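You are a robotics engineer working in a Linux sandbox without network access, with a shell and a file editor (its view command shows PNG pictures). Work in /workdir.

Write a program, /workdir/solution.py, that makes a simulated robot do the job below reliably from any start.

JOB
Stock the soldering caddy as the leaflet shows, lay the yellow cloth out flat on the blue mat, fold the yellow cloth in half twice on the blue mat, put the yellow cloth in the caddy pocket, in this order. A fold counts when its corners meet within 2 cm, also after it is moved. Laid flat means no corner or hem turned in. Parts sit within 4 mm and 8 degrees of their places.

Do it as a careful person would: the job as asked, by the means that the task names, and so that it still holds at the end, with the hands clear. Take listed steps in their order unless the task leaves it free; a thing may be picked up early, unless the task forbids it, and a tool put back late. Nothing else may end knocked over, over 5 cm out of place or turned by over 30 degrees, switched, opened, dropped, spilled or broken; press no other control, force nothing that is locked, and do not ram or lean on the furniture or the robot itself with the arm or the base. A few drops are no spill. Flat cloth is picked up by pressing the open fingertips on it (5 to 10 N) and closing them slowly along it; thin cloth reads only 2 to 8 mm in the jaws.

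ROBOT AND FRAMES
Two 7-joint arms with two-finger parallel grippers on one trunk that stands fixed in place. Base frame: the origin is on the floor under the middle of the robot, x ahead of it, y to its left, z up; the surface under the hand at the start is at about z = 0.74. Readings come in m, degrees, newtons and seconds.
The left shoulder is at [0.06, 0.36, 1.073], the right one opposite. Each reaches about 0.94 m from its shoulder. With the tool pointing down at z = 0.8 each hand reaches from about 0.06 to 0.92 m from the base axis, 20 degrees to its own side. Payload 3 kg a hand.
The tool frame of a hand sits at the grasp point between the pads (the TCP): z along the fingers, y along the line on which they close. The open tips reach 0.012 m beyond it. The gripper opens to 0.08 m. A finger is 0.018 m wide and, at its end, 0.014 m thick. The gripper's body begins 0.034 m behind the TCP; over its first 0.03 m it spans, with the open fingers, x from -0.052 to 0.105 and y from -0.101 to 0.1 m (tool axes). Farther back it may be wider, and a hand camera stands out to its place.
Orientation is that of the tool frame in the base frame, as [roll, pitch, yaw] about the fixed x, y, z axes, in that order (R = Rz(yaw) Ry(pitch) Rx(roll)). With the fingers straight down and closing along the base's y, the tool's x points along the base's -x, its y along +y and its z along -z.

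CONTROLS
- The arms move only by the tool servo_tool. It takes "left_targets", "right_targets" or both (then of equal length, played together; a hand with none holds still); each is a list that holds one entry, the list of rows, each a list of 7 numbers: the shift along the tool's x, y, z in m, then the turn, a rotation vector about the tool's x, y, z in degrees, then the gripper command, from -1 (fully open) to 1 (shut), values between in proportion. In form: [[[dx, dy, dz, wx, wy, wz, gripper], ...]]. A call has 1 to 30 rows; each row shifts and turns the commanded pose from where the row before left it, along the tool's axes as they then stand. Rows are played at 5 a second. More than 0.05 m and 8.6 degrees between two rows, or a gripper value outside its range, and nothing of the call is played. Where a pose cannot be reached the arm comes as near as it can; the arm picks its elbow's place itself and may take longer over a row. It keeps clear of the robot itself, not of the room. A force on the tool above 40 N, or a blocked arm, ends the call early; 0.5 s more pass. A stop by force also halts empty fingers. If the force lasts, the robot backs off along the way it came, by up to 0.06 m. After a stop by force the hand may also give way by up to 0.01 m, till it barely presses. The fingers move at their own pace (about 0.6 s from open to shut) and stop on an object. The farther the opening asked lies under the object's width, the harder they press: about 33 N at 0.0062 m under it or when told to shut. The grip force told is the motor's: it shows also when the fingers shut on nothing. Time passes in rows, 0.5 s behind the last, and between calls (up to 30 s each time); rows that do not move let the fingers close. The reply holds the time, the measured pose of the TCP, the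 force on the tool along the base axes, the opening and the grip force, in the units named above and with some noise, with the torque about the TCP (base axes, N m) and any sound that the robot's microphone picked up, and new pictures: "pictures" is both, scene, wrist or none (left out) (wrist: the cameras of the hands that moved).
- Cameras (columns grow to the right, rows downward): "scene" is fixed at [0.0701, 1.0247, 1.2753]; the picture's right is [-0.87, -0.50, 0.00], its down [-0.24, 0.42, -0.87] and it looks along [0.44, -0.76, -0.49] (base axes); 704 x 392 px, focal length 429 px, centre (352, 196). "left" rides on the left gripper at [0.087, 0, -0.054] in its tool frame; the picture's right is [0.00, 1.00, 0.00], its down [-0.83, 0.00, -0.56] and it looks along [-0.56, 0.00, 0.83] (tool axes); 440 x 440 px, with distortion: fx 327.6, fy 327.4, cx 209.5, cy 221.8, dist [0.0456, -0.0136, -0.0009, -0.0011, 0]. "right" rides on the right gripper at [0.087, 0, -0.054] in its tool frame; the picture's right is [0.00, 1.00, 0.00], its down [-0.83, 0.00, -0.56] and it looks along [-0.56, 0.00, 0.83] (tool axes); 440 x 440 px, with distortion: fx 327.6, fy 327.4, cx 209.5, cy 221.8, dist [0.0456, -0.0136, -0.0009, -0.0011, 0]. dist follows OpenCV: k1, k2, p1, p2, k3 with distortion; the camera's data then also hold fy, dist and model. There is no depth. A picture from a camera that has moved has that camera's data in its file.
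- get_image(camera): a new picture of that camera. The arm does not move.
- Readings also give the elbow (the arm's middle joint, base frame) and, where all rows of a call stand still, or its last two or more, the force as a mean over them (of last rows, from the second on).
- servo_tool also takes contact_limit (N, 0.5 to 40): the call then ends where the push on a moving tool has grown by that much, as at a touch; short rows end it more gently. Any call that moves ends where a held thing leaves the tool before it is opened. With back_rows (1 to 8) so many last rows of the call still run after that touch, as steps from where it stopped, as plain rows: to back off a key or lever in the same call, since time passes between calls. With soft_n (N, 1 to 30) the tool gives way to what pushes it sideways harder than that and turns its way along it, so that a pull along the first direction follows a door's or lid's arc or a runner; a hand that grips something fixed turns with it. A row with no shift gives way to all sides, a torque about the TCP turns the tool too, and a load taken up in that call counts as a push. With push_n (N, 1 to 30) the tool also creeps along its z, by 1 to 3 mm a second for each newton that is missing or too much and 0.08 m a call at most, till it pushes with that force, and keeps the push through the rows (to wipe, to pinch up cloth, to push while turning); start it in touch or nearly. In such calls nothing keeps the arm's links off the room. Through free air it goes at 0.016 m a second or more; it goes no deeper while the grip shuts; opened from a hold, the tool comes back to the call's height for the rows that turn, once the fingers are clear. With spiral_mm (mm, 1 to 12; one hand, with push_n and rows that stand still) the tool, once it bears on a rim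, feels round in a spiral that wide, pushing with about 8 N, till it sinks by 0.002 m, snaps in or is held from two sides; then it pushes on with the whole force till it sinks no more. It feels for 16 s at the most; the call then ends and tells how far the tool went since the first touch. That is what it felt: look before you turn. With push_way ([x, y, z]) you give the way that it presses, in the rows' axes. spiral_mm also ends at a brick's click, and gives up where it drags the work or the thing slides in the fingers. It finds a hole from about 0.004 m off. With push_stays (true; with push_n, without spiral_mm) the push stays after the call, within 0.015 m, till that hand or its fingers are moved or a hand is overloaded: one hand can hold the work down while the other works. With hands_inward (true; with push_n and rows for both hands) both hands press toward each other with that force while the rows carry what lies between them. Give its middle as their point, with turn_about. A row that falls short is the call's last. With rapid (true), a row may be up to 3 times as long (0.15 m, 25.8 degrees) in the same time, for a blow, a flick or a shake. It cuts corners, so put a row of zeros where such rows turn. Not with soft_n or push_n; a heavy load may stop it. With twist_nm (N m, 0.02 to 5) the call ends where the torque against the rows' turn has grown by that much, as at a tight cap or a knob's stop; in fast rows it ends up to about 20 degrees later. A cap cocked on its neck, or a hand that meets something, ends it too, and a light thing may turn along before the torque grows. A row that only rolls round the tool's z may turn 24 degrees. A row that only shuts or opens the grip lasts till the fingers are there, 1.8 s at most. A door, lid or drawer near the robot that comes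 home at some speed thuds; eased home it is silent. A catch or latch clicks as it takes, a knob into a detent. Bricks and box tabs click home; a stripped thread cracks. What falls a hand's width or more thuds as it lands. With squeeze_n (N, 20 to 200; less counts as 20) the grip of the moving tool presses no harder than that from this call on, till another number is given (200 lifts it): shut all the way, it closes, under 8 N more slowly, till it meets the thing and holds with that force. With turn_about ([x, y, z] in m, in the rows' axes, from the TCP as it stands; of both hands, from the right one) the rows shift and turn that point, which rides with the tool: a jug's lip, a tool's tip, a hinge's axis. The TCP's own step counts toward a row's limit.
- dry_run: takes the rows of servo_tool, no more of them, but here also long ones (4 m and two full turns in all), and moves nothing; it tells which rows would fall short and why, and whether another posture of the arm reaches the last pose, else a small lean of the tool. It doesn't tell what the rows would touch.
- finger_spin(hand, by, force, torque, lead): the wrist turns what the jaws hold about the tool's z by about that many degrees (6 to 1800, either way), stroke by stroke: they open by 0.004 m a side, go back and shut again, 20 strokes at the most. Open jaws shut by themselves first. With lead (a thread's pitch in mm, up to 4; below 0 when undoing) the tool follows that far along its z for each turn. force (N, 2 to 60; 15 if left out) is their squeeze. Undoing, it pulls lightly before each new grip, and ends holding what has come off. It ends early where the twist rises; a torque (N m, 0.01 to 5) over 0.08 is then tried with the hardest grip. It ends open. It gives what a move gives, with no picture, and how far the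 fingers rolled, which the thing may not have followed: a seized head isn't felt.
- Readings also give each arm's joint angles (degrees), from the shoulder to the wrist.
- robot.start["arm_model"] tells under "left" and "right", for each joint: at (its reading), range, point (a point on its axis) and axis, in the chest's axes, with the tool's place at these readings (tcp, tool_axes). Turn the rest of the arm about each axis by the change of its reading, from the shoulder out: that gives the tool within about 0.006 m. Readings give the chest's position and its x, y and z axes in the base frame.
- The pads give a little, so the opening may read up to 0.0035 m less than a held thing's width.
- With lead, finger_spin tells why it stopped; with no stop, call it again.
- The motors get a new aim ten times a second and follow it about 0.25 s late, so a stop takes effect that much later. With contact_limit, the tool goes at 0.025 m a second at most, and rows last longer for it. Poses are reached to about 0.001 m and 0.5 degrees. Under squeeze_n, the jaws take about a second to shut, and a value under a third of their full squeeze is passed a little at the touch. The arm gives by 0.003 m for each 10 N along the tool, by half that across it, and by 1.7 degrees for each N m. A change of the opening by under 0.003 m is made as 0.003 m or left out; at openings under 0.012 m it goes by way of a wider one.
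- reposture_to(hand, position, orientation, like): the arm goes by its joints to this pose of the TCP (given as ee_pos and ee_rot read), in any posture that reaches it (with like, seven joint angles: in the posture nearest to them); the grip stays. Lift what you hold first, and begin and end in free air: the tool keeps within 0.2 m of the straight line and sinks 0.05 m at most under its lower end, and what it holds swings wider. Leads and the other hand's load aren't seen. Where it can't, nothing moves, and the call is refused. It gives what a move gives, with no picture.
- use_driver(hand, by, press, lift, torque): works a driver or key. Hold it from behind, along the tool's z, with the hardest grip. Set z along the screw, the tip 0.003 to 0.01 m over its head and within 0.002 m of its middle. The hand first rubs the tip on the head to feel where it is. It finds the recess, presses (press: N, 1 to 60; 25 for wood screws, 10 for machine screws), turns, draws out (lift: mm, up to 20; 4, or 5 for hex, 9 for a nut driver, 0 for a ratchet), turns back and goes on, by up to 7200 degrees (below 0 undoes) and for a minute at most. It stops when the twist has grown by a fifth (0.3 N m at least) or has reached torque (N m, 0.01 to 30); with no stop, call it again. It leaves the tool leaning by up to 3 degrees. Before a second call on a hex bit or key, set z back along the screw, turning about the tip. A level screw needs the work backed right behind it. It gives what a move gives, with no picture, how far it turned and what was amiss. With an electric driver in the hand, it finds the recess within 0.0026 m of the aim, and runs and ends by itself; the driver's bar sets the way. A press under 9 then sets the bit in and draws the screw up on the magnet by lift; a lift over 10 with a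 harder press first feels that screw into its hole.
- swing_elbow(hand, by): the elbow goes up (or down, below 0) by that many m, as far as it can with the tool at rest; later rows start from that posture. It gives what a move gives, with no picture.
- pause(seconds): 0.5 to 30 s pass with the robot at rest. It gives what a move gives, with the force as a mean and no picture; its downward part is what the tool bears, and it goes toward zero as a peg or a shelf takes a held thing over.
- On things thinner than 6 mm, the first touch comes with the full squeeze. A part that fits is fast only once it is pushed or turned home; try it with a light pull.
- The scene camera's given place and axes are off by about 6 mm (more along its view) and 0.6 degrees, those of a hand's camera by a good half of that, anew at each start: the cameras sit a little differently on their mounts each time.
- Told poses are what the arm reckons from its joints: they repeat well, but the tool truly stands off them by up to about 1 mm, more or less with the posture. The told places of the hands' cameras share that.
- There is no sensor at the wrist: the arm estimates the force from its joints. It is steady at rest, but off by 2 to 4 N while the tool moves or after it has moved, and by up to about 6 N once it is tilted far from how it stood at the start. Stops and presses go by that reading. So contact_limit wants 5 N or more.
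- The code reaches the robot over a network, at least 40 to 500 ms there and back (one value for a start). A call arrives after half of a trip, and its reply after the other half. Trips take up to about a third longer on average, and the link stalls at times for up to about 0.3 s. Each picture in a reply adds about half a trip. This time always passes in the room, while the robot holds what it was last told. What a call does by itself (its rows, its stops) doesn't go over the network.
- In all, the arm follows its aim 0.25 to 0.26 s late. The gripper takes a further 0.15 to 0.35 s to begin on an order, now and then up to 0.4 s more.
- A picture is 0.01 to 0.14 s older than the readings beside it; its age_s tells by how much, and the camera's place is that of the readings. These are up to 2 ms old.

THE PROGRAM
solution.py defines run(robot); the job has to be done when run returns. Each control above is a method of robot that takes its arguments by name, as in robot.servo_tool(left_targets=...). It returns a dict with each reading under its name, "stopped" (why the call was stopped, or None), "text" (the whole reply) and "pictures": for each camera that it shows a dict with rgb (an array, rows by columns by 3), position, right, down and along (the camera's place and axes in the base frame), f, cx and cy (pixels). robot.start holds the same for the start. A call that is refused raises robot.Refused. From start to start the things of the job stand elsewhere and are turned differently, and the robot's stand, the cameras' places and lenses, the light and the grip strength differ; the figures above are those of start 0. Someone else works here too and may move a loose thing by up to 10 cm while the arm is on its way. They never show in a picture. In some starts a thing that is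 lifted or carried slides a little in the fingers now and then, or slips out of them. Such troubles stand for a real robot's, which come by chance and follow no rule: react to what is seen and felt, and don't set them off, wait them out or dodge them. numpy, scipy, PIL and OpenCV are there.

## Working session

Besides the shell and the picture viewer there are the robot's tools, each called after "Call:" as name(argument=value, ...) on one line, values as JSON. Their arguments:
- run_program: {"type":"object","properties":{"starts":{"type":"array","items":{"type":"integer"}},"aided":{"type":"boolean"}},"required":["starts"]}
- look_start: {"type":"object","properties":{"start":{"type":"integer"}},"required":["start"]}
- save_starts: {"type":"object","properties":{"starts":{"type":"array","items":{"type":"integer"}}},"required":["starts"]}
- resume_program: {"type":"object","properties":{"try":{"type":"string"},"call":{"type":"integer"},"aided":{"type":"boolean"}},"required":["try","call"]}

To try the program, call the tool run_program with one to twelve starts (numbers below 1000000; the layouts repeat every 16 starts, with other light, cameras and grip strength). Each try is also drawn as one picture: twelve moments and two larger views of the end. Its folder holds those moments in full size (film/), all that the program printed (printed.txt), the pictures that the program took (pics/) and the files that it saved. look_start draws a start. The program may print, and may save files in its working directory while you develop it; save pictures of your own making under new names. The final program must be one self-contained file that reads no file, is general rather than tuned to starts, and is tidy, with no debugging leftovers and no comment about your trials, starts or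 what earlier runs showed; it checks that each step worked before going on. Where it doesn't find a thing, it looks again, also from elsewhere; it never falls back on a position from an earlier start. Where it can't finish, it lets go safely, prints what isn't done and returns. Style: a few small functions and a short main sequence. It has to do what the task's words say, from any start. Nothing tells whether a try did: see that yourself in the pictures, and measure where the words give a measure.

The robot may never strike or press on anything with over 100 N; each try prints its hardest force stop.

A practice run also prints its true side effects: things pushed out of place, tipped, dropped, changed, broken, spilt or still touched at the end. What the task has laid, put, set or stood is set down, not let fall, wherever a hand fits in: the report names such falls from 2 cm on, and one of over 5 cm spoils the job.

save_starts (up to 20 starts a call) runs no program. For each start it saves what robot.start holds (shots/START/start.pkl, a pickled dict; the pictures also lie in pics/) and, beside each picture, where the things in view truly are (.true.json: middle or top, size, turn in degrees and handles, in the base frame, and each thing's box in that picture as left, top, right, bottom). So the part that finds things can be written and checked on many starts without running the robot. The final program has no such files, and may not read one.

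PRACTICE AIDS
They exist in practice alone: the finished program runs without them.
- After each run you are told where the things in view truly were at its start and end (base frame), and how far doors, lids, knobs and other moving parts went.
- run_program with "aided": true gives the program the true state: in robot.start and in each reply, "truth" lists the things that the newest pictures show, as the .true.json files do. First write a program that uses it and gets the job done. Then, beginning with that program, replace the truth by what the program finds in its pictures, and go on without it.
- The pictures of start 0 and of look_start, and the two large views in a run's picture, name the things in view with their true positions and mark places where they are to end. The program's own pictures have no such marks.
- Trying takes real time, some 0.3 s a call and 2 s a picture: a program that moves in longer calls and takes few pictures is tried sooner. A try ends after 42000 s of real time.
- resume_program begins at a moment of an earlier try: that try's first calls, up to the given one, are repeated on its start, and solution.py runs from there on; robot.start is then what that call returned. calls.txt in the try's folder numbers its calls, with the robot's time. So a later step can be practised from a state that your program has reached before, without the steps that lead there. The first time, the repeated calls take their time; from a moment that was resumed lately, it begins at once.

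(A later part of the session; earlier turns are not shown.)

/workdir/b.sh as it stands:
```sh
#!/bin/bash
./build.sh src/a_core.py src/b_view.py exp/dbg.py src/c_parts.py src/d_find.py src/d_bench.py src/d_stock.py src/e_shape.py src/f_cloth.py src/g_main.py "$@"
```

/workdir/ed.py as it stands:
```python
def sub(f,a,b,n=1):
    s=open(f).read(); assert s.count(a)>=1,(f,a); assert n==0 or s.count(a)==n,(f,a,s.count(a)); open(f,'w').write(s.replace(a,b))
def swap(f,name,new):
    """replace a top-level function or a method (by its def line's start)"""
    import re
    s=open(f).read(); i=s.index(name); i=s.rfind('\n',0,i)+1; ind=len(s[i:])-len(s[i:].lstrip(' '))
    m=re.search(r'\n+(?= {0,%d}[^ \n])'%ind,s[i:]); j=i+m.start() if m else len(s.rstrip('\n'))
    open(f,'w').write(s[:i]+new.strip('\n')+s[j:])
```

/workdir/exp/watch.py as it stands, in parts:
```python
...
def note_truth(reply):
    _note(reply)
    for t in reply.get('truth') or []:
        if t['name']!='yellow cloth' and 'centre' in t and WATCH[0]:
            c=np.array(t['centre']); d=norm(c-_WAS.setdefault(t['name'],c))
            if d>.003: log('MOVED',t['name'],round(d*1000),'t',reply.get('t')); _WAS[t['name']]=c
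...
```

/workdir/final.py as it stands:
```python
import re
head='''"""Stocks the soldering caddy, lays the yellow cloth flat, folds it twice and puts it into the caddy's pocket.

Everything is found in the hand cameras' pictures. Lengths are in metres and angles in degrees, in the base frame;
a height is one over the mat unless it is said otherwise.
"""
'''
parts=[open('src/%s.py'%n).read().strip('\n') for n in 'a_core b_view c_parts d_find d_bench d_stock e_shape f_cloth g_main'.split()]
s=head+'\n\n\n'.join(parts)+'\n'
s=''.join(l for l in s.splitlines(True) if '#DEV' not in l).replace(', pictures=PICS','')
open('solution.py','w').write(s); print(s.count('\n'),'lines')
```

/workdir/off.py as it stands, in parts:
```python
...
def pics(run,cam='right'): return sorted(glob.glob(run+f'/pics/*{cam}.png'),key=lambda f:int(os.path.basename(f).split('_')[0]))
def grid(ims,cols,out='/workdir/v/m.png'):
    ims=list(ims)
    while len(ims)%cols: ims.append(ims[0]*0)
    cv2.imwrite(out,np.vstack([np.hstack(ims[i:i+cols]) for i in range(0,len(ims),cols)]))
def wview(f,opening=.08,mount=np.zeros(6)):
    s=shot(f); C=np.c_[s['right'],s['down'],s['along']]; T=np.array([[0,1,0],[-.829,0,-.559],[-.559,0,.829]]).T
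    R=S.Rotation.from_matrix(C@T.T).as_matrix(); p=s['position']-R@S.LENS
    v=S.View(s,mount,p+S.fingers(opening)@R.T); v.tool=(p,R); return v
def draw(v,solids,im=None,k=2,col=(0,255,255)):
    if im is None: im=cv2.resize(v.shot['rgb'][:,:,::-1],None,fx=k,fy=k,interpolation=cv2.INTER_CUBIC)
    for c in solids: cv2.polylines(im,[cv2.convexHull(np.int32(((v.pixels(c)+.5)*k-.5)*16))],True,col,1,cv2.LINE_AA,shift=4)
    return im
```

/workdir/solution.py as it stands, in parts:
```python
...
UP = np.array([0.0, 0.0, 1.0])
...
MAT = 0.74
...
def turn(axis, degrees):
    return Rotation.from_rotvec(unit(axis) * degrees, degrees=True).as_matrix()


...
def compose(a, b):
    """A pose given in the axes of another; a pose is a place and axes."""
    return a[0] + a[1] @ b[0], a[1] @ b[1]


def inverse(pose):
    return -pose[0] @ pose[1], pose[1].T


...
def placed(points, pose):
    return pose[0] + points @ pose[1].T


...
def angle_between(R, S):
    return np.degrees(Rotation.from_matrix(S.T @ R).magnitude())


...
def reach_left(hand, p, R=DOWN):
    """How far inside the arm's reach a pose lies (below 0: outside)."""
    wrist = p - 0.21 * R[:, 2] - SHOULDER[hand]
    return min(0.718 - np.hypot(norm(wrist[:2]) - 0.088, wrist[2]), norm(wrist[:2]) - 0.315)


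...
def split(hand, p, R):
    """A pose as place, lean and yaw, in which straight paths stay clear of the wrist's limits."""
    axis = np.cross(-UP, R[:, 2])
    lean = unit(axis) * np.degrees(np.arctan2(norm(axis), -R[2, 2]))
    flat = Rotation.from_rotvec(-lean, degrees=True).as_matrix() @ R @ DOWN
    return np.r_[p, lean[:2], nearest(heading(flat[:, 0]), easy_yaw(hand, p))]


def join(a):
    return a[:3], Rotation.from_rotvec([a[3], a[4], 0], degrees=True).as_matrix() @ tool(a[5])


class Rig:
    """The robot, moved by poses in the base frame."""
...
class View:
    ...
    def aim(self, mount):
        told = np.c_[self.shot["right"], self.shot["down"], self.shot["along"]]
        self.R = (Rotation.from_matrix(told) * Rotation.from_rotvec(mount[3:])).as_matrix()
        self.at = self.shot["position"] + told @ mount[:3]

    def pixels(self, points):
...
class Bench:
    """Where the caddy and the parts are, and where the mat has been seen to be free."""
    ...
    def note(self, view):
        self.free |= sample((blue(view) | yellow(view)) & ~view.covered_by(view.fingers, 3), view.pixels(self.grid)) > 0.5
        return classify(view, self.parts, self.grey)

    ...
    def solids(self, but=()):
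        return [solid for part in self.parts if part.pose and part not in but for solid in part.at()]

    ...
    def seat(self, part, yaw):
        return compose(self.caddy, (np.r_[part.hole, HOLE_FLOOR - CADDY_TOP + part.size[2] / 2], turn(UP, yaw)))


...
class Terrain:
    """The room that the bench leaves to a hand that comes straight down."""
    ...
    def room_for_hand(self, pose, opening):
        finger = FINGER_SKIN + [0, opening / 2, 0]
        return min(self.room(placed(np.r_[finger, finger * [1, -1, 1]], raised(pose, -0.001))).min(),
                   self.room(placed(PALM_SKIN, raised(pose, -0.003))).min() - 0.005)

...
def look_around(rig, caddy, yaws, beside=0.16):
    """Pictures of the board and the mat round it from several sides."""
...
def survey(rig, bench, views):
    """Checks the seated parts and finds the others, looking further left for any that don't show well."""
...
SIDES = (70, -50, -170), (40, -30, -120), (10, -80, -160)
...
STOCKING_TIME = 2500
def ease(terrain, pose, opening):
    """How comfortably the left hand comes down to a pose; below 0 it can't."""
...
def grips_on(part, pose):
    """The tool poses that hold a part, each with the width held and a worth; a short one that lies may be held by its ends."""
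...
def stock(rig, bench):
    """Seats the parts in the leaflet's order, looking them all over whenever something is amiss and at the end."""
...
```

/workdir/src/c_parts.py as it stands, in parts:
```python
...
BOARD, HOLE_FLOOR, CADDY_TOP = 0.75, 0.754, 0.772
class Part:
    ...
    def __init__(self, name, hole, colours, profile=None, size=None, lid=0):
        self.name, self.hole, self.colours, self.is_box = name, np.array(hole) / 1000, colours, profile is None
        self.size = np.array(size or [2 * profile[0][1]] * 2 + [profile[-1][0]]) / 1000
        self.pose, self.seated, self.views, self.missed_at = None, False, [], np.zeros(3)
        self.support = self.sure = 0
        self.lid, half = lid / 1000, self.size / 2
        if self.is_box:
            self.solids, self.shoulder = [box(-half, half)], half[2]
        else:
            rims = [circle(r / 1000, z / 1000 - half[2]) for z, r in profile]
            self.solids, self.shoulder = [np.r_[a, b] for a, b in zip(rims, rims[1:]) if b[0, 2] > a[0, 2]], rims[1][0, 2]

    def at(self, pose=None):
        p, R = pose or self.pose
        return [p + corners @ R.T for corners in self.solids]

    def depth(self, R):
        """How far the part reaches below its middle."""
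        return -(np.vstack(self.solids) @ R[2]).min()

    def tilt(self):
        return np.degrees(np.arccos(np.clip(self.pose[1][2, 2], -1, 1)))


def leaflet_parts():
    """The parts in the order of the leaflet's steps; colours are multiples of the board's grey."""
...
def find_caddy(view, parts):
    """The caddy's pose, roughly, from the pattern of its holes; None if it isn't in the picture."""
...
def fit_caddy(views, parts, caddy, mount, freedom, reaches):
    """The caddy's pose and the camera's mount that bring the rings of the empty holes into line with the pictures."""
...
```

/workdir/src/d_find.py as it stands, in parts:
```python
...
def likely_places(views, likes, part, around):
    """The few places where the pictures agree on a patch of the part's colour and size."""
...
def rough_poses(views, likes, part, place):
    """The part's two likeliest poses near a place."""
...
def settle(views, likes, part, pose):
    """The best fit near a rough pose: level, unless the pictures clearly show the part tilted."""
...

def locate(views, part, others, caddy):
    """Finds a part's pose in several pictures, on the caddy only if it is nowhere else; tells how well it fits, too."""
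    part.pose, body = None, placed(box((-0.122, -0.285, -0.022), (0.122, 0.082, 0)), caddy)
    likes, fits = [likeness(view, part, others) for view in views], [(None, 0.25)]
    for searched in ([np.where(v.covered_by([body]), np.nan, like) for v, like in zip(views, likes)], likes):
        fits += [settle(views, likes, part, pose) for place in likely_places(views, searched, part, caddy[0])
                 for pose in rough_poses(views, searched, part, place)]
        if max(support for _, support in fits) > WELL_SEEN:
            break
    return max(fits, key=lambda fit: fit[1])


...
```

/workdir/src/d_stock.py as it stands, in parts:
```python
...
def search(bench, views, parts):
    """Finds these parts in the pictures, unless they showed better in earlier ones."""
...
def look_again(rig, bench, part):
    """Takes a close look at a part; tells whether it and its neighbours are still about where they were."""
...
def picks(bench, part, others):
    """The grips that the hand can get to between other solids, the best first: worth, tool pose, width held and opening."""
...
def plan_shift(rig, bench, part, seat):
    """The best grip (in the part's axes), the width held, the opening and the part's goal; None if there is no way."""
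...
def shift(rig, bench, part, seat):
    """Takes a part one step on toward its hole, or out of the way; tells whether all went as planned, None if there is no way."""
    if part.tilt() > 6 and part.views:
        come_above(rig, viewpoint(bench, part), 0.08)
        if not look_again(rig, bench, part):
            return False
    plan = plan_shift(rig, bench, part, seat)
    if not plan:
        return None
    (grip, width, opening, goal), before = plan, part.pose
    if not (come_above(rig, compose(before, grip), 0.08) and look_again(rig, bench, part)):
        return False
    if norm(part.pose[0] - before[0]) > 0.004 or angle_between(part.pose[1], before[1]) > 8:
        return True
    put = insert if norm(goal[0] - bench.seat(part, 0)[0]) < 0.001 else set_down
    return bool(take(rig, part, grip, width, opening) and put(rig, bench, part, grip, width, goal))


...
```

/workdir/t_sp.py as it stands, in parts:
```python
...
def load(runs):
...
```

```bash
cd /workdir; cp src/d_find.py src/d_find_057.py; cp src/d_stock.py src/d_stock_057.py; cp src/c_parts.py src/c_parts_057.py
cat > /tmp/e.py <<'EOF'
from ed import *
f='src/d_find.py'
sub(f,'''def locate(views, part, others, caddy):''','''def afloat(part, pose, caddy):
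    """How far a part in this pose would hang over the caddy, the board or the mat; the leaflet's drawings seem to."""
    x, y = abs(placed(pose[0], inverse(caddy))[:2] - [0, -0.1])
    level = CADDY_TOP if x < 0.135 and y < 0.2 else BOARD if x < 0.165 and y < 0.345 else MAT
    return max(pose[0][2] - part.depth(pose[1]) - level - 0.004, 0)


def locate(views, part, others, caddy):''')
sub(f,'''        fits += [settle(views, likes, part, pose) for place in likely_places(views, searched, part, caddy[0])
                 for pose in rough_poses(views, searched, part, place)]
''','''        found = [settle(views, likes, part, pose) for place in likely_places(views, searched, part, caddy[0])
                 for pose in rough_poses(views, searched, part, place)]
        fits += [(pose, support - 12 * afloat(part, pose, caddy)) for pose, support in found]
''')
EOF
PYTHONPATH=. python3 /tmp/e.py; python3 final.py
cat > t_907c.py <<'EOF'
from off import *
import pickle,time
R='/workdir/runs/057_start907/pics/'
def V(n,m): return wview(R+'%03d_left.png'%n,.08,m)
caddy,mount=pickle.load(open('/tmp/c907.pkl','rb'))
parts=S.leaflet_parts()
views=[V(n,mount) for n in (6,8,11,13,17,20,24)]
bench=S.Bench(caddy,parts,views[-3:])
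vs=[bench.note(v) for v in views][-3:]
S.search(bench,vs,parts)
b=parts[4]
for p in parts[:4]: p.pose=bench.seat(p,90); p.seated=True
class Rg(S.Rig):
    def __init__(s,pose): s.p=pose; s.opening={'left':.08}; s.keep_off=lambda p,R:p
    def pose(s,h): return s.p
    def can_reach(s,w): return True
ims=[]
for ns,close in (((122,124,127),130),((163,166,168),130),((184,188,190),200),((291,293,295),435),((367,369,371),435),((438,440,442),435)):
    vs=[bench.note(V(n,mount)) for n in ns]
    for p in parts[4:]: p.pose,p.support,p.sure=None,0,0
    S.search(bench,vs,parts[4:])
    print(ns,b.pose[0].round(3),round(b.tilt()),round(b.support,2))
    v=V(close,mount); rig=Rg(v.tool); rig.view=lambda h:v
    ok=S.look_again(rig,bench,b)
    ch=S.picks(bench,b,bench.solids([b])); t=time.time(); plan=S.plan_shift(rig,bench,b,True)
    print('   again',ok,b.pose[0].round(3),round(b.tilt()),'picks',len(ch),[(round(c[0],2),c[2]) for c in ch[:3]],'plan',plan and (S.split('left',*S.compose(b.pose,plan[0])).round(3),plan[1],plan[3][0].round(3)),round(time.time()-t,1))
    im=draw(v,b.at(),k=2); c=np.int32(v.pixels(np.array([.404,.318,.766]))*2); im=np.pad(im,((150,150),(150,150),(0,0))); ims.append(im[c[1]:c[1]+300,c[0]:c[0]+300][::-1,::-1])
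grid(ims,6)
EOF
python3 t_907c.py 2>&1 | grep -v -i warn; cp final_v1.py solution.py
```

```text
1987 lines
(122, 124, 127) [0.405 0.318 0.764] 72 0.47
   again True [0.405 0.318 0.765] 71 picks 0 [] plan None 2.1
(163, 166, 168) [0.406 0.317 0.76 ] 74 0.35
   again True [0.407 0.316 0.759] 90 picks 0 [] plan None 1.5
(184, 188, 190) [0.406 0.318 0.759] 90 0.32
   again True [0.408 0.318 0.759] 90 picks 0 [] plan None 1.5
(291, 293, 295) [0.406 0.317 0.76 ] 73 0.37
   again True [0.406 0.318 0.762] 71 picks 13 [(np.float64(1.39), np.float64(0.048)), (np.float64(1.35), np.float64(0.048)), (np.float64(1.26), np.float64(0.048))] plan (array([  0.411,   0.311,   0.773,  34.408,  15.006, -47.885]), np.float64(0.048), array([0.435, 0.59 , 0.766])) 0.6
(367, 369, 371) [0.406 0.318 0.759] 90 0.32
   again True [0.408 0.317 0.759] 90 picks 0 [] plan None 1.9
(438, 440, 442) [0.406 0.317 0.761] 72 0.36
   again True [0.406 0.318 0.763] 72 picks 23 [(np.float64(1.73), np.float64(0.048)), (np.float64(1.69), np.float64(0.048)), (np.float64(1.42), np.float64(0.048))] plan (array([  0.411,   0.312,   0.77 ,  35.441,  13.996, -46.33 ]), np.float64(0.048), array([0.455, 0.53 , 0.766])) 0.7
```

View /workdir/v/m.png

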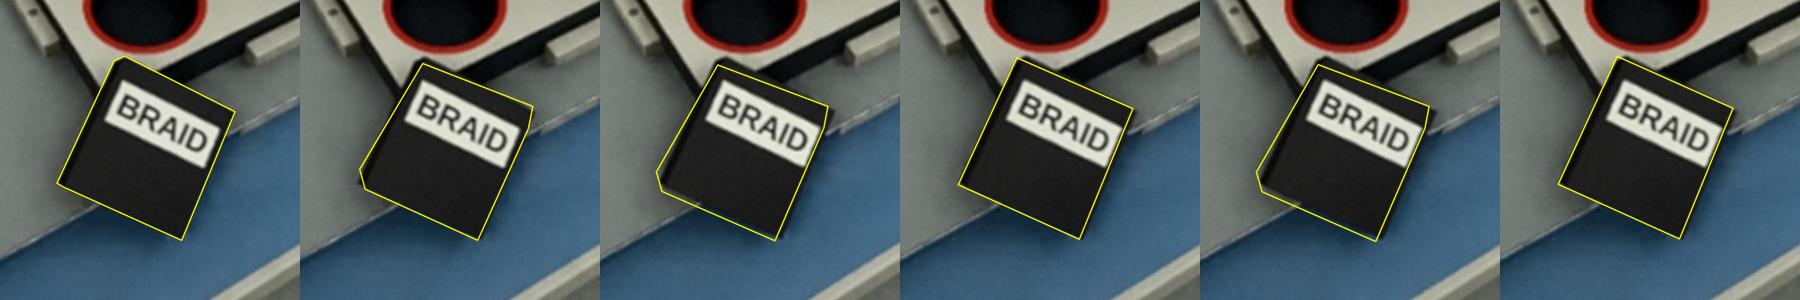

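```bash
cd /workdir; cat > /tmp/e.py <<'EOF'
from ed import *
sub('src/d_stock.py','''angle_between(part.pose[1], before[1]) > 8:
        return True
''','''angle_between(part.pose[1], before[1]) > 8:
        part.replans += 1
        return part.replans % 4 > 0
''')
sub('src/c_parts.py','self.support = self.sure = 0','self.support = self.sure = self.replans = 0')
EOF
PYTHONPATH=. python3 /tmp/e.py; python3 final.py; python3 lint.py; cp solution.py final_v2.py
cat > t_reg.py <<'EOF'
from off import *
import warnings; warnings.simplefilter('ignore')
real=S.afloat
for st in sys.argv[1:]:
    fs=pics('/workdir/runs/057_start'+st,'left')[1:8]; parts=S.leaflet_parts(); z=np.zeros(6)
    views=[wview(f) for f in fs]; caddy=S.find_caddy(views[0],parts)
    if not caddy: print(st,'no caddy in first view'); continue
    caddy,mount=S.fit_caddy(views[1:],parts,caddy,z,np.r_[.01,.01,.0002,0,0,.05,S.MOUNT],(14,8,4,2,2)); views[0].aim(mount)
    bench=S.Bench(caddy,parts,views[-3:]); vs=[bench.note(v) for v in views][-3:]
    S.afloat=lambda *a:0; S.search(bench,vs,parts)
    print(st,' '.join('%s %.2f/%.0f'%(p.name[:4],p.support,1000*real(p,p.pose,caddy)) if p.pose else p.name[:4]+' none' for p in parts),flush=True)
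EOF
(python3 t_reg.py 900 901 902 903 904 905 > /tmp/a.txt &  python3 t_reg.py 906 907 908 909 910 911 > /tmp/b.txt; wait); cat /tmp/a.txt /tmp/b.txt
python3 - <<'EOF'
import glob,os,pickle
fs=sorted(int(os.path.basename(f).split('_')[0]) for f in glob.glob('/workdir/runs/057_start907/pics/*.png'))[3:]
g=[l.split() for l in open('/workdir/runs/057_start907/calls.txt') if 'get_image' in l]
print(len(fs),len(g),[(p,c[0],c[1]) for p,c in zip(fs,g) if 105<p<135])
print(pickle.load(open('/tmp/c907.pkl','rb')))
EOF
cat exp/dbg.py; cp final_v1.py solution.py
```

```text
1988 lines
unused globals []
unused methods []
unused attrs set()
twice []
long []
dev ['log(', 'log('] False
900 swab 0.71/0 clea 0.61/0 flux 0.74/0 sold 0.82/0 brai 0.50/0 mask 0.82/0 tinn 0.69/0 past 0.86/0
901 swab 0.73/0 clea 0.76/0 flux 0.68/0 sold 0.54/0 brai 0.71/0 mask 0.81/0 tinn 0.66/0 past 0.83/0
902 swab 0.74/0 clea 0.50/0 flux 0.74/0 sold 0.73/0 brai 0.62/0 mask 0.74/0 tinn 0.61/0 past 0.78/0
903 swab 0.83/0 clea 0.75/0 flux 0.67/0 sold 0.63/0 brai 0.64/0 mask 0.72/0 tinn 0.62/0 past 0.71/0
904 swab 0.71/0 clea 0.69/0 flux 0.71/0 sold 0.85/0 brai 0.45/0 mask 0.77/0 tinn 0.63/0 past 0.85/0
905 swab 0.69/0 clea 0.55/0 flux 0.65/0 sold 0.63/0 brai 0.47/0 mask 0.68/0 tinn 0.63/0 past 0.83/0
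906 swab 0.71/0 clea 0.76/0 flux 0.79/0 sold 0.84/0 brai 0.35/0 mask 0.73/0 tinn 0.61/0 past 0.83/0
907 swab 0.80/0 clea 0.75/0 flux 0.75/0 sold 0.76/0 brai 0.53/0 mask 0.72/0 tinn 0.70/0 past 0.83/0
908 swab 0.79/0 clea 0.70/0 flux 0.75/0 sold 0.62/0 brai 0.56/0 mask 0.77/0 tinn 0.64/0 past 0.80/0
909 swab 0.79/0 clea 0.67/0 flux 0.74/0 sold 0.87/0 brai 0.42/0 mask 0.86/0 tinn 0.72/0 past 0.88/0
910 swab 0.78/0 clea 0.54/0 flux 0.77/0 sold 0.70/0 brai 0.69/0 mask 0.71/0 tinn 0.69/0 past 0.68/0
911 swab 0.77/0 clea 0.63/0 flux 0.61/0 sold 0.67/0 brai 0.49/0 mask 0.72/0 tinn 0.66/0 past 0.78/0
655 655 [(108, '87', '150.0'), (112, '90', '153.7'), (119, '96', '162.1'), (122, '99', '165.1'), (124, '101', '169.6'), (127, '103', '173.9'), (130, '105', '183.1'), (132, '107', '186.6')]
((array([0.53572362, 0.25477478, 0.77197511]), array([[ 0.99999931, -0.00117185,  0.        ],
       [ 0.00117185,  0.99999931,  0.        ],
       [ 0.        ,  0.        ,  1.        ]])), array([-0.00138679,  0.00292559, -0.00069377,  0.00062715, -0.00096394,
        0.00701213]))
import time as _time, os as _os
_T0=_time.time()
_LOG=open('log.txt','w')
try: START=int(_os.getcwd().split('start')[-1])
except Exception: START=0
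VAR=START//16
TRUTH={}
def log(*a):
    print(*[np.round(x,4).tolist() if isinstance(x,(np.ndarray,np.floating,float)) else x for x in a],file=_LOG,flush=True)
def note_truth(reply):
    for t in reply.get('truth') or []: TRUTH[t['name']]=t
def say(rig, tag, hands=HANDS):
    n=rig.now
    log(tag, 't',n['t'], 'real %.0f'%(_time.time()-_T0), *[f"| {h[0]} {n[h+'_ee_pos']} F {n[h+'_ft_force']} w {n[h+'_grip_width']}" for h in hands])
def cl(tag):
    c=TRUTH.get('yellow cloth')
    if c: log(tag,c['own_corners'],'open',c['lies_open'],'top',c['top_z'],{k:v for k,v in c.items() if k not in ('name','centre','corners','own_corners','lies_open','top_z','box')} or '')
TN={'mask bottle':'solder mask bottle','tinner pot':'tip tinner pot','paste jar':'solder paste jar'}
def tell(part, text):
    t=TRUTH.get(TN.get(part.name,part.name))
    if not part.pose: return log('  ',part.name,text,'NOT FOUND',t and t['centre'])
    log('  ',part.name,text,'at',part.pose[0].round(3),'tilt %.0f'%part.tilt(),*(['err',((part.pose[0]-t['centre'])*1000).round(1),'true tilt',t['tilt']] if t else []))
def true(): return np.array(TRUTH['yellow cloth']['own_corners'])
def gaps(tag):
    if 'yellow cloth' not in TRUTH: return
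    c=true(); t=TRUTH['yellow cloth']; log(tag,'gaps',(np.sort([norm(c[i]-c[j]) for i in range(4) for j in range(i)])*1000).round().astype(int),'xy',(c[:,:2]*1000).round().astype(int),'z',((c[:,2]-MAT)*1000).round().astype(int),'top',round((t['top_z']-MAT)*1000),'open',t['lies_open'])
def aimed(grips):
    if 'yellow cloth' not in TRUTH: return
    c=true()[:,:2]; v=unit(grips[0].point-grips[1].point); u=-across(v); q=(c-grips[0].point)@np.c_[u,v]; o=np.argsort(-q[:,1])
    log('AIM off',np.round([-1000*q[o[:2],0].mean(),-1000*q[o[2:],0].mean()],1),'len',np.round(1000*abs(q[o[::2],0]-q[o[1::2],0])),'z',((true()[o,2]-MAT)*1000).round(),'w',grips[0].wide,'open',TRUTH['yellow cloth']['lies_open'])
```

```bash
cd /workdir; cat > exp/r11.py <<'EOF'
PICS='none'
def run(robot):
    global STOCKING_TIME
    rig=Rig(robot); note_truth(robot.start); STOCKING_TIME=rig.now['t']+520
    caddy=(np.array([0.53572,0.25477,0.77198]),turn(UP,0.067)); rig.mount['left']=np.array([-0.00138679,0.00292559,-0.00069377,0.00062715,-0.00096394,0.00701213])
    parts=leaflet_parts(); views=look_around(rig,caddy,SIDES[0]); bench=Bench(caddy,parts,views)
    for p in parts[:4]: p.pose,p.seated=bench.seat(p,90),True
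    survey(rig,bench,[bench.note(v) for v in views])
    try: stock(rig,bench); print('stocked',rig.now['t'])
    except Unfinished as e: print(e,rig.now['t'])
EOF
./b.sh exp/r11.py; python3 -c "import ast;ast.parse(open('solution.py').read())"
```

```text
2094 solution.py
```

Call:
resume_program(try="057_start907", call=103, aided=true)

```text
start 907: the program ran to its end; ended at 729 s after 316 calls; force stops 0; side effects: none; picture: runs/058_start907/film.png
truly, at the start (base frame, m): cleaner bottle middle [0.631, 0.436, 0.796], turned -90.0 degrees; flux bottle middle [0.69, 0.359, 0.78], turned -88.0 degrees; solder paste jar middle [0.58, 0.371, 0.772], turned -48.0 degrees; solder tube middle [0.55, 0.483, 0.779], turned 134.0 degrees; tip tinner pot middle [0.501, 0.413, 0.767], turned -70.0 degrees; solder mask bottle middle [0.352, 0.442, 0.752], turned -89.0 degrees; swab box middle [0.447, 0.486, 0.778], turned -11.0 degrees; braid box middle [0.38, 0.337, 0.772], turned 28.0 degrees; yellow cloth middle [0.539, -0.233, 0.762], its own corners [[0.631, -0.21, 0.741], [0.572, -0.283, 0.741], [0.487, -0.229, 0.743], [0.583, -0.169, 0.744]], 20% lying open; blue mat top [0.745, 0.145, 0.74], turned 90.0 degrees; caddy pocket top [0.535, 0.091, 0.754], turned -90.0 degrees; soldering caddy middle [0.535, 0.154, 0.761], turned -90.0 degrees; caddy board middle [0.535, 0.22, 0.75], turned -90.0 degrees; caddy leaflet middle [0.837, 0.224, 0.873], turned -91.0 degrees
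truly, at the end (base frame, m): cleaner bottle middle [0.614, 0.286, 0.8], turned -90.0 degrees; flux bottle middle [0.561, 0.225, 0.794], turned -87.0 degrees; solder paste jar middle [0.655, 0.529, 0.762], turned -50.0 degrees; solder tube middle [0.562, 0.286, 0.793], turned 134.0 degrees; tip tinner pot middle [0.595, 0.671, 0.757], turned -62.0 degrees; solder mask bottle middle [0.575, 0.57, 0.776], turned -75.0 degrees; swab box middle [0.613, 0.224, 0.792], turned 90.0 degrees; braid box middle [0.404, 0.318, 0.766], turned 44.0 degrees; yellow cloth middle [0.539, -0.233, 0.762], its own corners [[0.631, -0.21, 0.741], [0.572, -0.283, 0.741], [0.487, -0.229, 0.743], [0.583, -0.169, 0.744]], 20% lying open; caddy pocket top [0.535, 0.091, 0.754], turned -90.0 degrees; brown carton left bottom flap middle [0.435, -0.72, 0.748], turned to 0.0 degrees (shut 90.0, open 0.0); logger box middle [0.475, -0.56, 0.76], turned -87.0 degrees; brown carton left wall middle [0.515, -0.72, 0.748], turned to 2.0 degrees (shut 90.0, open 0.0); brown carton front bottom flap middle [0.431, -0.755, 0.742], turned to 0.0 degrees (shut 90.0, open 0.0); brown carton middle [0.515, -0.755, 0.742], turned -90.0 degrees; caddy leaflet middle [0.837, 0.224, 0.873], turned -91.0 degrees
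truly, parts that move: brown carton left top flap turns from 90 (shut) to 0 (open) degrees: 0 at the start, 0 to 0 on the way, 0 at the end; brown carton left bottom flap turns from 90 (shut) to 0 (open) degrees: 0 at the start, 0 to 0 on the way, 0 at the end; brown carton left wall turns from 90 (shut) to 0 (open) degrees: 2 at the start, 2 to 2 on the way, 2 at the end; brown carton front bottom flap turns from 90 (shut) to 0 (open) degrees: 0 at the start, 0 to 0 on the way, 0 at the end
not in the caddy: braid box, mask bottle, tinner pot, paste jar 728.8
```

```bash
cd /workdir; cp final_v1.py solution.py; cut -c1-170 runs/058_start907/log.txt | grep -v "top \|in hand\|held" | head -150
```

```text
   braid box survey 0.48 at [0.405, 0.318, 0.765] tilt 71 err [0.9, -0.1, -0.6] true tilt 70
   mask bottle survey 0.72 at [0.351, 0.441, 0.752] tilt 90 err [-1.0, -0.6, 0.0] true tilt 90
   tinner pot survey 0.71 at [0.502, 0.413, 0.768] tilt 0 err [0.6, -0.1, 0.5] true tilt 0
   paste jar survey 0.83 at [0.581, 0.371, 0.772] tilt 0 err [0.7, -0.1, 0.0] true tilt 0
== braid box t 184.4 real 175
   braid box again 0.43 moved [0.3 0.2 0.1] gone [] at [0.405, 0.318, 0.765] tilt 71 err [1.1, 0.1, -0.5] true tilt 70
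== mask bottle t 191.9 real 183
   mask bottle again 0.82 moved [0.5 0.1 0. ] gone [] at [0.352, 0.441, 0.752] tilt 90 err [-0.5, -0.6, 0.0] true tilt 90
  plan mask bottle 4.71 65 201 pick [0.349, 0.441, 0.758, -0.246, 14.998, 0.941] 0.0272 put [0.432, 0.59, 0.758, -0.246, 14.998, 0.941] 0.0539 w [0.024, 0.036]
   mask bottle again 0.88 moved [ 0.2 -0.   0. ] gone [] at [0.352, 0.441, 0.752] tilt 90 err [-0.3, -0.6, 0.0] true tilt 90
  gripped 0.0240 t 207.5 real 200 | l [0.3488, 0.4417, 0.7574] F [-0.8, -0.4, 0.3] w 0.023
  STOP 214.5 stopped in row 3 (left hand): the force on the tool changed by as much as was asked; the c
  down 0.0021 t 214.5 real 212 | l [0.4325, 0.5889, 0.757] F [-0.3, -0.5, -0.3] w 0.023
== braid box t 217.7 real 214
   braid box again 0.45 moved [ 0.1 -0.1  0.1] gone [] at [0.405, 0.318, 0.766] tilt 71 err [1.2, -0.0, -0.4] true tilt 70
== tinner pot t 219.7 real 219
  plan tinner pot 5.34 431 200 pick [0.502, 0.413, 0.776, 0.0, -0.0, 0.0] 0.0224 put [0.635, 0.59, 0.766, 0.0, -0.0, 0.0] 0.0768 w [0.045, 0.057]
   tinner pot again 0.59 moved [-0.1 -0.1  0. ] gone [] at [0.502, 0.413, 0.768] tilt 0 err [0.5, -0.2, 0.5] true tilt 0
  gripped 0.0450 t 231.7 real 230 | l [0.502, 0.4126, 0.7764] F [-0.4, -0.5, 2.7] w 0.0451
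   braid box survey 0.46 at [0.405, 0.317, 0.764] tilt 72 err [0.9, -0.5, -1.7] true tilt 70
   mask bottle survey 0.76 at [0.435, 0.589, 0.752] tilt 90 err [-0.1, -0.1, -0.0] true tilt 90
   tinner pot survey 0.69 at [0.487, 0.384, 0.768] tilt 0 err [0.7, 0.1, 0.5] true tilt 0
   paste jar survey 0.84 at [0.581, 0.371, 0.772] tilt 0 err [0.7, -0.3, 0.0] true tilt 0
== braid box t 245.6 real 248
   braid box again 0.43 moved [0.5 0.5 0.9] gone [] at [0.405, 0.318, 0.765] tilt 71 err [1.4, -0.1, -0.7] true tilt 70
== paste jar t 253.9 real 257
  plan paste jar 5.34 212 200 pick [0.581, 0.371, 0.785, -0.0, -0.0, -90.0] 0.0200 put [0.635, 0.59, 0.775, -0.0, -0.0, -90.0] 0.0812 w [0.034, 0.046]
   paste jar again 0.83 moved [0.1 0.1 0. ] gone [] at [0.581, 0.371, 0.772] tilt 0 err [0.8, -0.3, 0.0] true tilt 0
  gripped 0.0340 t 266.3 real 269 | l [0.5808, 0.3707, 0.7849] F [-1.6, -0.8, -0.3] w 0.0338
  STOP 274.8 stopped in row 3 (left hand): the force on the tool changed by as much as was asked; the c
  down 0.0030 t 274.8 real 282 | l [0.635, 0.5904, 0.775] F [-0.7, -0.7, 0.6] w 0.0338
== braid box t 278.2 real 285
   braid box again 0.46 moved [ 0. -0. -0.] gone [] at [0.405, 0.318, 0.765] tilt 71 err [1.4, -0.1, -0.7] true tilt 70
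   braid box survey 0.37 at [0.406, 0.317, 0.76] tilt 74 err [2.4, -1.1, -6.3] true tilt 70
   mask bottle survey 0.76 at [0.435, 0.589, 0.752] tilt 90 err [0.1, -0.3, -0.0] true tilt 90
   tinner pot survey 0.65 at [0.487, 0.384, 0.768] tilt 0 err [0.7, 0.3, 0.5] true tilt 0
   paste jar survey 0.61 at [0.635, 0.59, 0.762] tilt 0 err [0.4, -0.7, 0.0] true tilt 0
  FURTHER ['braid box']
== braid box t 307.4 real 320
   braid box again 0.33 moved [0.1 1.1 3. ] gone [] at [0.406, 0.318, 0.763] tilt 74 err [2.5, 0.0, -3.3] true tilt 70
  plan braid box 2.93 25 34 pick [0.411, 0.312, 0.775, 36.738, 15.905, -46.197] 0.0090 put [0.529, 0.676, 0.777, -17.5, -30.311, -30.0] 0.0558 w [0.048, 0.06]
   braid box again 0.52 moved [-1.3 -0.4  1.6] gone [] at [0.405, 0.318, 0.764] tilt 72 err [1.1, -0.4, -1.7] true tilt 70
== braid box t 318.4 real 331
   braid box again 0.42 moved [0.3 0.3 0.4] gone [] at [0.405, 0.318, 0.765] tilt 73 err [1.4, -0.1, -1.3] true tilt 70
== tinner pot t 321.9 real 336
  plan tinner pot 5.34 450 200 pick [0.487, 0.384, 0.776, 0.0, 0.0, 0.0] 0.0230 put [0.595, 0.67, 0.766, 0.0, -0.0, 0.0] 0.0230 w [0.045, 0.057]
   tinner pot again 0.58 moved [ 1.2  0.3 -1.2] gone [] at [0.488, 0.385, 0.766] tilt 6 err [1.9, 0.5, -0.7] true tilt 0
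  gripped 0.0450 t 333.9 real 348 | l [0.4869, 0.3844, 0.7742] F [-1.1, -1.5, 1.1] w 0.0446
  STOP 341.4 stopped in row 3 (left hand): the force on the tool changed by as much as was asked; the c
  down 0.0050 t 341.4 real 360 | l [0.5956, 0.6692, 0.765] F [-1.1, 0.1, 0.8] w 0.0446
== braid box t 345.0 real 364
   braid box again 0.43 moved [-0.1 -0.1 -0. ] gone [] at [0.405, 0.318, 0.765] tilt 72 err [1.3, -0.2, -1.3] true tilt 70
== mask bottle t 349.3 real 370
   mask bottle again 0.74 moved [0.  0.2 0. ] gone [] at [0.435, 0.589, 0.752] tilt 90 err [0.2, -0.1, -0.0] true tilt 90
  plan mask bottle 3.55 81 105 pick [0.432, 0.589, 0.763, 0.49, -29.996, 0.936] 0.0870 put [0.561, 0.54, 0.779, 51.964, 29.996, -60.005] 0.0208 w [0.024, 0.036]
  unwind left [11.5, -11.9, -39.2, 158.8, 56.4, 6.8, -82.8] [17.0, -13.4, -45.3, 159.6, 51.2, 5.3, -79.0]
   mask bottle again 0.87 moved [-0.5 -0.1  0. ] gone [] at [0.435, 0.589, 0.752] tilt 90 err [-0.4, -0.2, -0.0] true tilt 90
  gripped 0.0240 t 365.5 real 385 | l [0.4325, 0.588, 0.7638] F [-0.5, -1.7, 0.8] w 0.023
  STOP 374.9 stopped in row 3 (left hand): the force on the tool changed by as much as was asked; the c
  down 0.0030 t 374.9 real 399 | l [0.5613, 0.541, 0.779] F [-3.2, 0.0, 1.8] w 0.023
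== braid box t 378.5 real 402
   braid box again 0.42 moved [ 0.   0.  -0.2] gone [] at [0.405, 0.318, 0.764] tilt 73 err [1.3, -0.2, -1.5] true tilt 70
== paste jar t 381.3 real 407
  plan paste jar 5.34 280 214 pick [0.635, 0.59, 0.775, 0.0, 0.0, 0.0] 0.0286 put [0.655, 0.53, 0.775, 0.0, 0.0, 0.0] 0.0688 w [0.034, 0.046]
   paste jar again 0.52 moved [ 1.4  1.3 -1.9] gone [] at [0.637, 0.592, 0.76] tilt 5 err [1.8, 0.6, -1.9] true tilt 0
  gripped 0.0340 t 393.9 real 419 | l [0.636, 0.5913, 0.7735] F [-0.7, -0.6, 1.2] w 0.034
  down 0.0019 t 401.1 real 429 | l [0.6553, 0.5303, 0.7739] F [-2.1, -0.9, 3.6] w 0.0338
== braid box t 404.5 real 432
   braid box again 0.42 moved [0.1 0.1 0.4] gone [] at [0.405, 0.318, 0.765] tilt 73 err [1.4, -0.1, -1.1] true tilt 70
   braid box survey 0.31 at [0.406, 0.318, 0.759] tilt 90 err [2.2, 0.1, -7.0] true tilt 70
   mask bottle survey 0.74 at [0.556, 0.55, 0.776] tilt 0 err [0.3, 0.2, 0.0] true tilt 0
   tinner pot survey 0.43 at [0.596, 0.67, 0.758] tilt 0 err [1.1, 1.2, 0.5] true tilt 0
   paste jar survey 0.60 at [0.653, 0.53, 0.762] tilt 0 err [0.8, -0.5, 0.0] true tilt 0
  FURTHER ['braid box']
== braid box t 434.8 real 467
   braid box again 0.35 moved [ 1.5 -0.3  0. ] gone [] at [0.408, 0.318, 0.759] tilt 90 err [3.7, -0.2, -7.0] true tilt 70
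== mask bottle t 440.2 real 474
  plan mask bottle 5.21 440 200 pick [0.556, 0.55, 0.779, 0.0, -0.0, 45.0] 0.0490 put [0.575, 0.57, 0.779, 0.0, -0.0, 45.0] 0.0385 w [0.024, 0.036]
   mask bottle again 0.76 moved [0.1 0.1 0. ] gone [] at [0.556, 0.55, 0.776] tilt 0 err [0.4, 0.2, 0.0] true tilt 0
  gripped 0.0240 t 454.5 real 488 | l [0.5564, 0.5505, 0.7798] F [-1.2, -1.1, -0.1] w 0.024
  STOP 460.8 stopped in row 3 (left hand): the force on the tool changed by as much as was asked; the c
  down 0.0037 t 460.8 real 496 | l [0.5746, 0.5698, 0.7797] F [-0.9, -0.8, -0.4] w 0.024
== braid box t 464.4 real 499
   braid box again 0.40 moved [-0.5 -2.2  0. ] gone [] at [0.407, 0.316, 0.759] tilt 90 err [3.2, -2.4, -7.0] true tilt 70
== paste jar t 467.6 real 505
  plan paste jar 5.34 257 207 pick [0.653, 0.53, 0.775, -0.0, -0.0, 0.0] 0.0460 put [0.655, 0.53, 0.775, -0.0, -0.0, 0.0] 0.0480 w [0.034, 0.046]
   paste jar again 0.53 moved [-0.2 -0.1  0. ] gone [] at [0.653, 0.529, 0.762] tilt 0 err [0.7, -0.6, 0.0] true tilt 0
  gripped 0.0340 t 480.0 real 517 | l [0.6527, 0.5293, 0.7748] F [-1.0, -1.3, 0.2] w 0.0338
  STOP 486.3 stopped in row 3 (left hand): the force on the tool changed by as much as was asked; the c
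  down 0.0028 t 486.3 real 526 | l [0.6554, 0.5302, 0.7748] F [-1.2, -0.9, -0.1] w 0.0338
== braid box t 489.9 real 529
   braid box again 0.41 moved [ 0.2 -0.3  0. ] gone [] at [0.407, 0.315, 0.759] tilt 90 err [3.4, -2.7, -7.0] true tilt 70
== tinner pot t 492.4 real 534
  plan tinner pot 5.34 386 202 pick [0.596, 0.67, 0.766, 0.0, -0.0, -90.0] 0.0516 put [0.595, 0.67, 0.766, 0.0, -0.0, -90.0] 0.0516 w [0.045, 0.057]
   tinner pot again 0.56 moved [-0.4 -0.7  0. ] gone [] at [0.596, 0.67, 0.758] tilt 0 err [0.8, 0.5, 0.5] true tilt 0
  gripped 0.0450 t 505.2 real 546 | l [0.596, 0.6699, 0.7665] F [-1.3, -0.4, -0.3] w 0.0446
   braid box survey 0.45 at [0.405, 0.318, 0.765] tilt 73 err [1.2, -0.4, -1.1] true tilt 70
   mask bottle survey 0.73 at [0.574, 0.568, 0.776] tilt 0 err [0.9, -0.6, 0.0] true tilt 0
   tinner pot survey 0.47 at [0.597, 0.67, 0.758] tilt 0 err [1.5, 0.8, 0.5] true tilt 0
   paste jar survey 0.56 at [0.656, 0.53, 0.762] tilt 0 err [0.5, -1.0, 0.0] true tilt 0
== braid box t 519.2 real 563
   braid box again 0.43 moved [0.2 0.2 0.1] gone [] at [0.405, 0.318, 0.765] tilt 72 err [1.4, -0.2, -1.1] true tilt 70
   braid box survey 0.35 at [0.406, 0.317, 0.76] tilt 73 err [2.1, -1.2, -6.0] true tilt 70
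   mask bottle survey 0.77 at [0.574, 0.569, 0.776] tilt 0 err [0.8, -0.5, 0.0] true tilt 0
   tinner pot survey 0.49 at [0.596, 0.67, 0.758] tilt 0 err [1.2, 1.3, 0.5] true tilt 0
   paste jar survey 0.61 at [0.656, 0.53, 0.762] tilt 0 err [0.7, -0.6, 0.0] true tilt 0
  FURTHER ['braid box']
== braid box t 551.4 real 598
   braid box again 0.36 moved [ 1.1 -1.1 -1. ] gone [] at [0.407, 0.316, 0.759] tilt 90 err [3.2, -2.3, -7.0] true tilt 70
== mask bottle t 556.8 real 605
  plan mask bottle 5.34 419 200 pick [0.574, 0.569, 0.779, 0.0, -0.0, 0.0] 0.0478 put [0.575, 0.57, 0.779, 0.0, -0.0, 0.0] 0.0498 w [0.024, 0.036]
   mask bottle again 0.77 moved [0.3 0.1 0. ] gone [] at [0.574, 0.569, 0.776] tilt 0 err [1.1, -0.4, 0.0] true tilt 0
  gripped 0.0240 t 569.8 real 618 | l [0.5744, 0.5682, 0.779] F [-1.6, -1.3, 0.9] w 0.024
  STOP 576.1 stopped in row 3 (left hand): the force on the tool changed by as much as was asked; the c
  down 0.0026 t 576.1 real 627 | l [0.5756, 0.5702, 0.7786] F [-0.9, -1.7, 0.4] w 0.024
== braid box t 579.7 real 630
   braid box again 0.41 moved [0.1 0.  0. ] gone [] at [0.407, 0.316, 0.759] tilt 90 err [3.2, -2.2, -7.0] true tilt 70
== paste jar t 582.0 real 634
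  plan paste jar 5.33 254 203 pick [0.656, 0.53, 0.775, 0.0, -0.0, 0.007] 0.0500 put [0.655, 0.53, 0.775, -0.0, 0.0, 0.0] 0.0480 w [0.034, 0.046]
   paste jar again 0.52 moved [-0.1  0.1  0. ] gone [] at [0.656, 0.531, 0.762] tilt 0 err [0.7, -0.5, 0.0] true tilt 0
  gripped 0.0340 t 594.7 real 648 | l [0.6556, 0.5306, 0.7745] F [-1.1, -0.8, 0.9] w 0.0338
  down 0.0025 t 600.7 real 658 | l [0.6551, 0.5303, 0.7745] F [-2.7, -1.0, 3.8] w 0.0338
== braid box t 604.5 real 661
   braid box again 0.41 moved [-0.4  1.4  1.3] gone [] at [0.407, 0.317, 0.76] tilt 74 err [2.8, -0.8, -5.7] true tilt 70
== tinner pot t 607.6 real 666
  plan tinner pot 5.34 386 202 pick [0.596, 0.67, 0.766, -0.0, 0.0, -90.0] 0.0516 put [0.595, 0.67, 0.766, -0.0, 0.0, -90.0] 0.0516 w [0.045, 0.057]
   tinner pot again 0.57 moved [ 0.  -1.   0.4] gone [] at [0.596, 0.669, 0.758] tilt 4 err [1.2, 0.3, 0.9] true tilt 0
  gripped 0.0450 t 621.5 real 680 | l [0.5957, 0.6704, 0.7664] F [-0.7, -1.2, 0.0] w 0.0446
  STOP 627.7 stopped in row 3 (left hand): the force on the tool changed by as much as was asked; the c
  down 0.0021 t 627.7 real 689 | l [0.5947, 0.6726, 0.766] F [-0.7, -1.6, -0.8] w 0.0446
== braid box t 631.3 real 692
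   braid box again 0.39 moved [-0.  -0.1  0. ] gone [] at [0.407, 0.317, 0.76] tilt 73 err [2.8, -0.9, -5.7] true tilt 70
   braid box survey 0.33 at [0.405, 0.318, 0.759] tilt 90 err [1.5, -0.4, -7.0] true tilt 70
   mask bottle survey 0.74 at [0.576, 0.57, 0.776] tilt 0 err [0.5, 0.4, 0.0] true tilt 0
   tinner pot survey 0.42 at [0.596, 0.672, 0.758] tilt 0 err [1.3, 0.9, 0.5] true tilt 0
   paste jar survey 0.59 at [0.656, 0.53, 0.762] tilt 0 err [0.5, 0.1, 0.0] true tilt 0
  FURTHER ['braid box']
== braid box t 661.8 real 725
   braid box again 0.36 moved [ 2.2 -0.1  0. ] gone [] at [0.408, 0.317, 0.759] tilt 90 err [3.7, -0.5, -7.0] true tilt 70
== mask bottle t 666.5 real 731
  plan mask bottle 5.34 413 200 pick [0.576, 0.57, 0.779, 0.0, -0.0, 0.0] 0.0466 put [0.575, 0.57, 0.779, 0.0, -0.0, 0.0] 0.0506 w [0.024, 0.036]
   mask bottle again 0.76 moved [ 0.4 -0.1  0. ] gone [] at [0.576, 0.57, 0.776] tilt 0 err [0.9, 0.3, 0.0] true tilt 0
  gripped 0.0240 t 679.9 real 742 | l [0.5758, 0.571, 0.7789] F [-1.5, -1.5, 0.5] w 0.0238
  STOP 686.2 stopped in row 3 (left hand): the force on the tool changed by as much as was asked; the c
  down 0.0024 t 686.2 real 752 | l [0.5757, 0.57, 0.7784] F [-1.8, -1.0, 0.5] w 0.0238
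== braid box t 689.8 real 755
   braid box again 0.39 moved [-0.6 -1.8  0. ] gone [] at [0.407, 0.316, 0.759] tilt 90 err [3.1, -2.3, -7.0] true tilt 70
== paste jar t 692.7 real 759
  plan paste jar 5.34 258 208 pick [0.656, 0.53, 0.775, -0.0, 0.0, 0.0] 0.0480 put [0.655, 0.53, 0.775, 0.0, -0.0, 0.0] 0.0480 w [0.034, 0.046]
   paste jar again 0.54 moved [-0.1 -0.1  0. ] gone [] at [0.655, 0.53, 0.762] tilt 0 err [0.4, 0.1, 0.0] true tilt 0
```

```bash
cd /workdir; cp final_v2.py solution.py; cat > t_907d.py <<'EOF'
from off import *
import pickle,time,warnings; warnings.simplefilter('ignore')
np.set_printoptions(precision=3,suppress=True,linewidth=200)
R='/workdir/runs/057_start907/pics/'
def V(n,m): return wview(R+'%03d_left.png'%n,.08,m)
caddy,mount=pickle.load(open('/tmp/c907.pkl','rb'))
parts=S.leaflet_parts()
views=[V(n,mount) for n in (6,8,11,13,17,20,24)]
bench=S.Bench(caddy,parts,views[-3:])
vs=[bench.note(v) for v in views][-3:]
S.search(bench,vs,parts)
b=parts[4]
for p in parts[:4]: p.pose=bench.seat(p,90); p.seated=True
class Rg(S.Rig):
    def __init__(s,pose): s.p=pose; s.opening={'left':.08}; s.keep_off=lambda p,R:p
    def pose(s,h): return s.p
    def can_reach(s,w): return True
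for ns,close in (((122,124,127),130),((163,166,168),130),((184,188,190),200),((291,293,295),435),((367,369,371),435),((438,440,442),435)):
    vs=[bench.note(V(n,mount)) for n in ns]
    for p in parts[4:]: p.pose,p.support,p.sure=None,0,0
    S.search(bench,vs,parts[4:]); s0=b.support
    v=V(close,mount); rig=Rg(v.tool); rig.view=lambda h:v
    ok=S.look_again(rig,bench,b)
    g=list(S.grips_on(b,b.pose))
    ch=S.picks(bench,b,bench.solids([b])); plan=S.plan_shift(rig,bench,b,True)
    print(ns,'%.2f'%s0,b.pose[0],'up in own axes',b.pose[1][2],'grips',len(g),sorted(set(round(x[1],3) for x in g)),'picks',len(ch),'plan',plan and (S.split('left',*S.compose(b.pose,plan[0])),plan[1],plan[3][0],plan[3][1][2]))
    if ns[0]==122 and len(sys.argv)>1:
        ter=S.Terrain(bench,bench.solids([b])+[0.88*s+0.12*b.pose[0] for s in b.at()])
        for pose,w,worth in g[::3]: print('    ',S.split('left',*pose),w,'room %.4f'%ter.room_for_hand(pose,w+S.TIGHT),'reach %.3f'%S.reach_left('left',*pose),'ease %.2f'%S.ease(ter,pose,w+S.TIGHT))
EOF
python3 t_907d.py x; cp final_v1.py solution.py
```

```text
(122, 124, 127) 0.47 [0.405 0.318 0.765] up in own axes [0.423 0.843 0.332] grips 0 [] picks 0 plan None
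(163, 166, 168) 0.35 [0.407 0.316 0.759] up in own axes [-0.  1.  0.] grips 150 [np.float64(0.048), np.float64(0.052)] picks 0 plan None
(184, 188, 190) 0.32 [0.408 0.318 0.759] up in own axes [ 0.  1. -0.] grips 150 [np.float64(0.048), np.float64(0.052)] picks 0 plan None
(291, 293, 295) 0.37 [0.406 0.318 0.762] up in own axes [0.194 0.928 0.318] grips 132 [np.float64(0.048)] picks 13 plan (array([  0.411,   0.311,   0.773,  34.408,  15.006, -47.885]), np.float64(0.048), array([0.435, 0.59 , 0.766]), array([0., 0., 1.]))
(367, 369, 371) 0.32 [0.408 0.317 0.759] up in own axes [-0.  1.  0.] grips 150 [np.float64(0.048), np.float64(0.052)] picks 0 plan None
(438, 440, 442) 0.36 [0.406 0.318 0.763] up in own axes [0.232 0.92  0.317] grips 136 [np.float64(0.048)] picks 23 plan (array([  0.411,   0.312,   0.77 ,  35.441,  13.996, -46.33 ]), np.float64(0.048), array([0.455, 0.53 , 0.766]), array([0., 0., 1.]))
```

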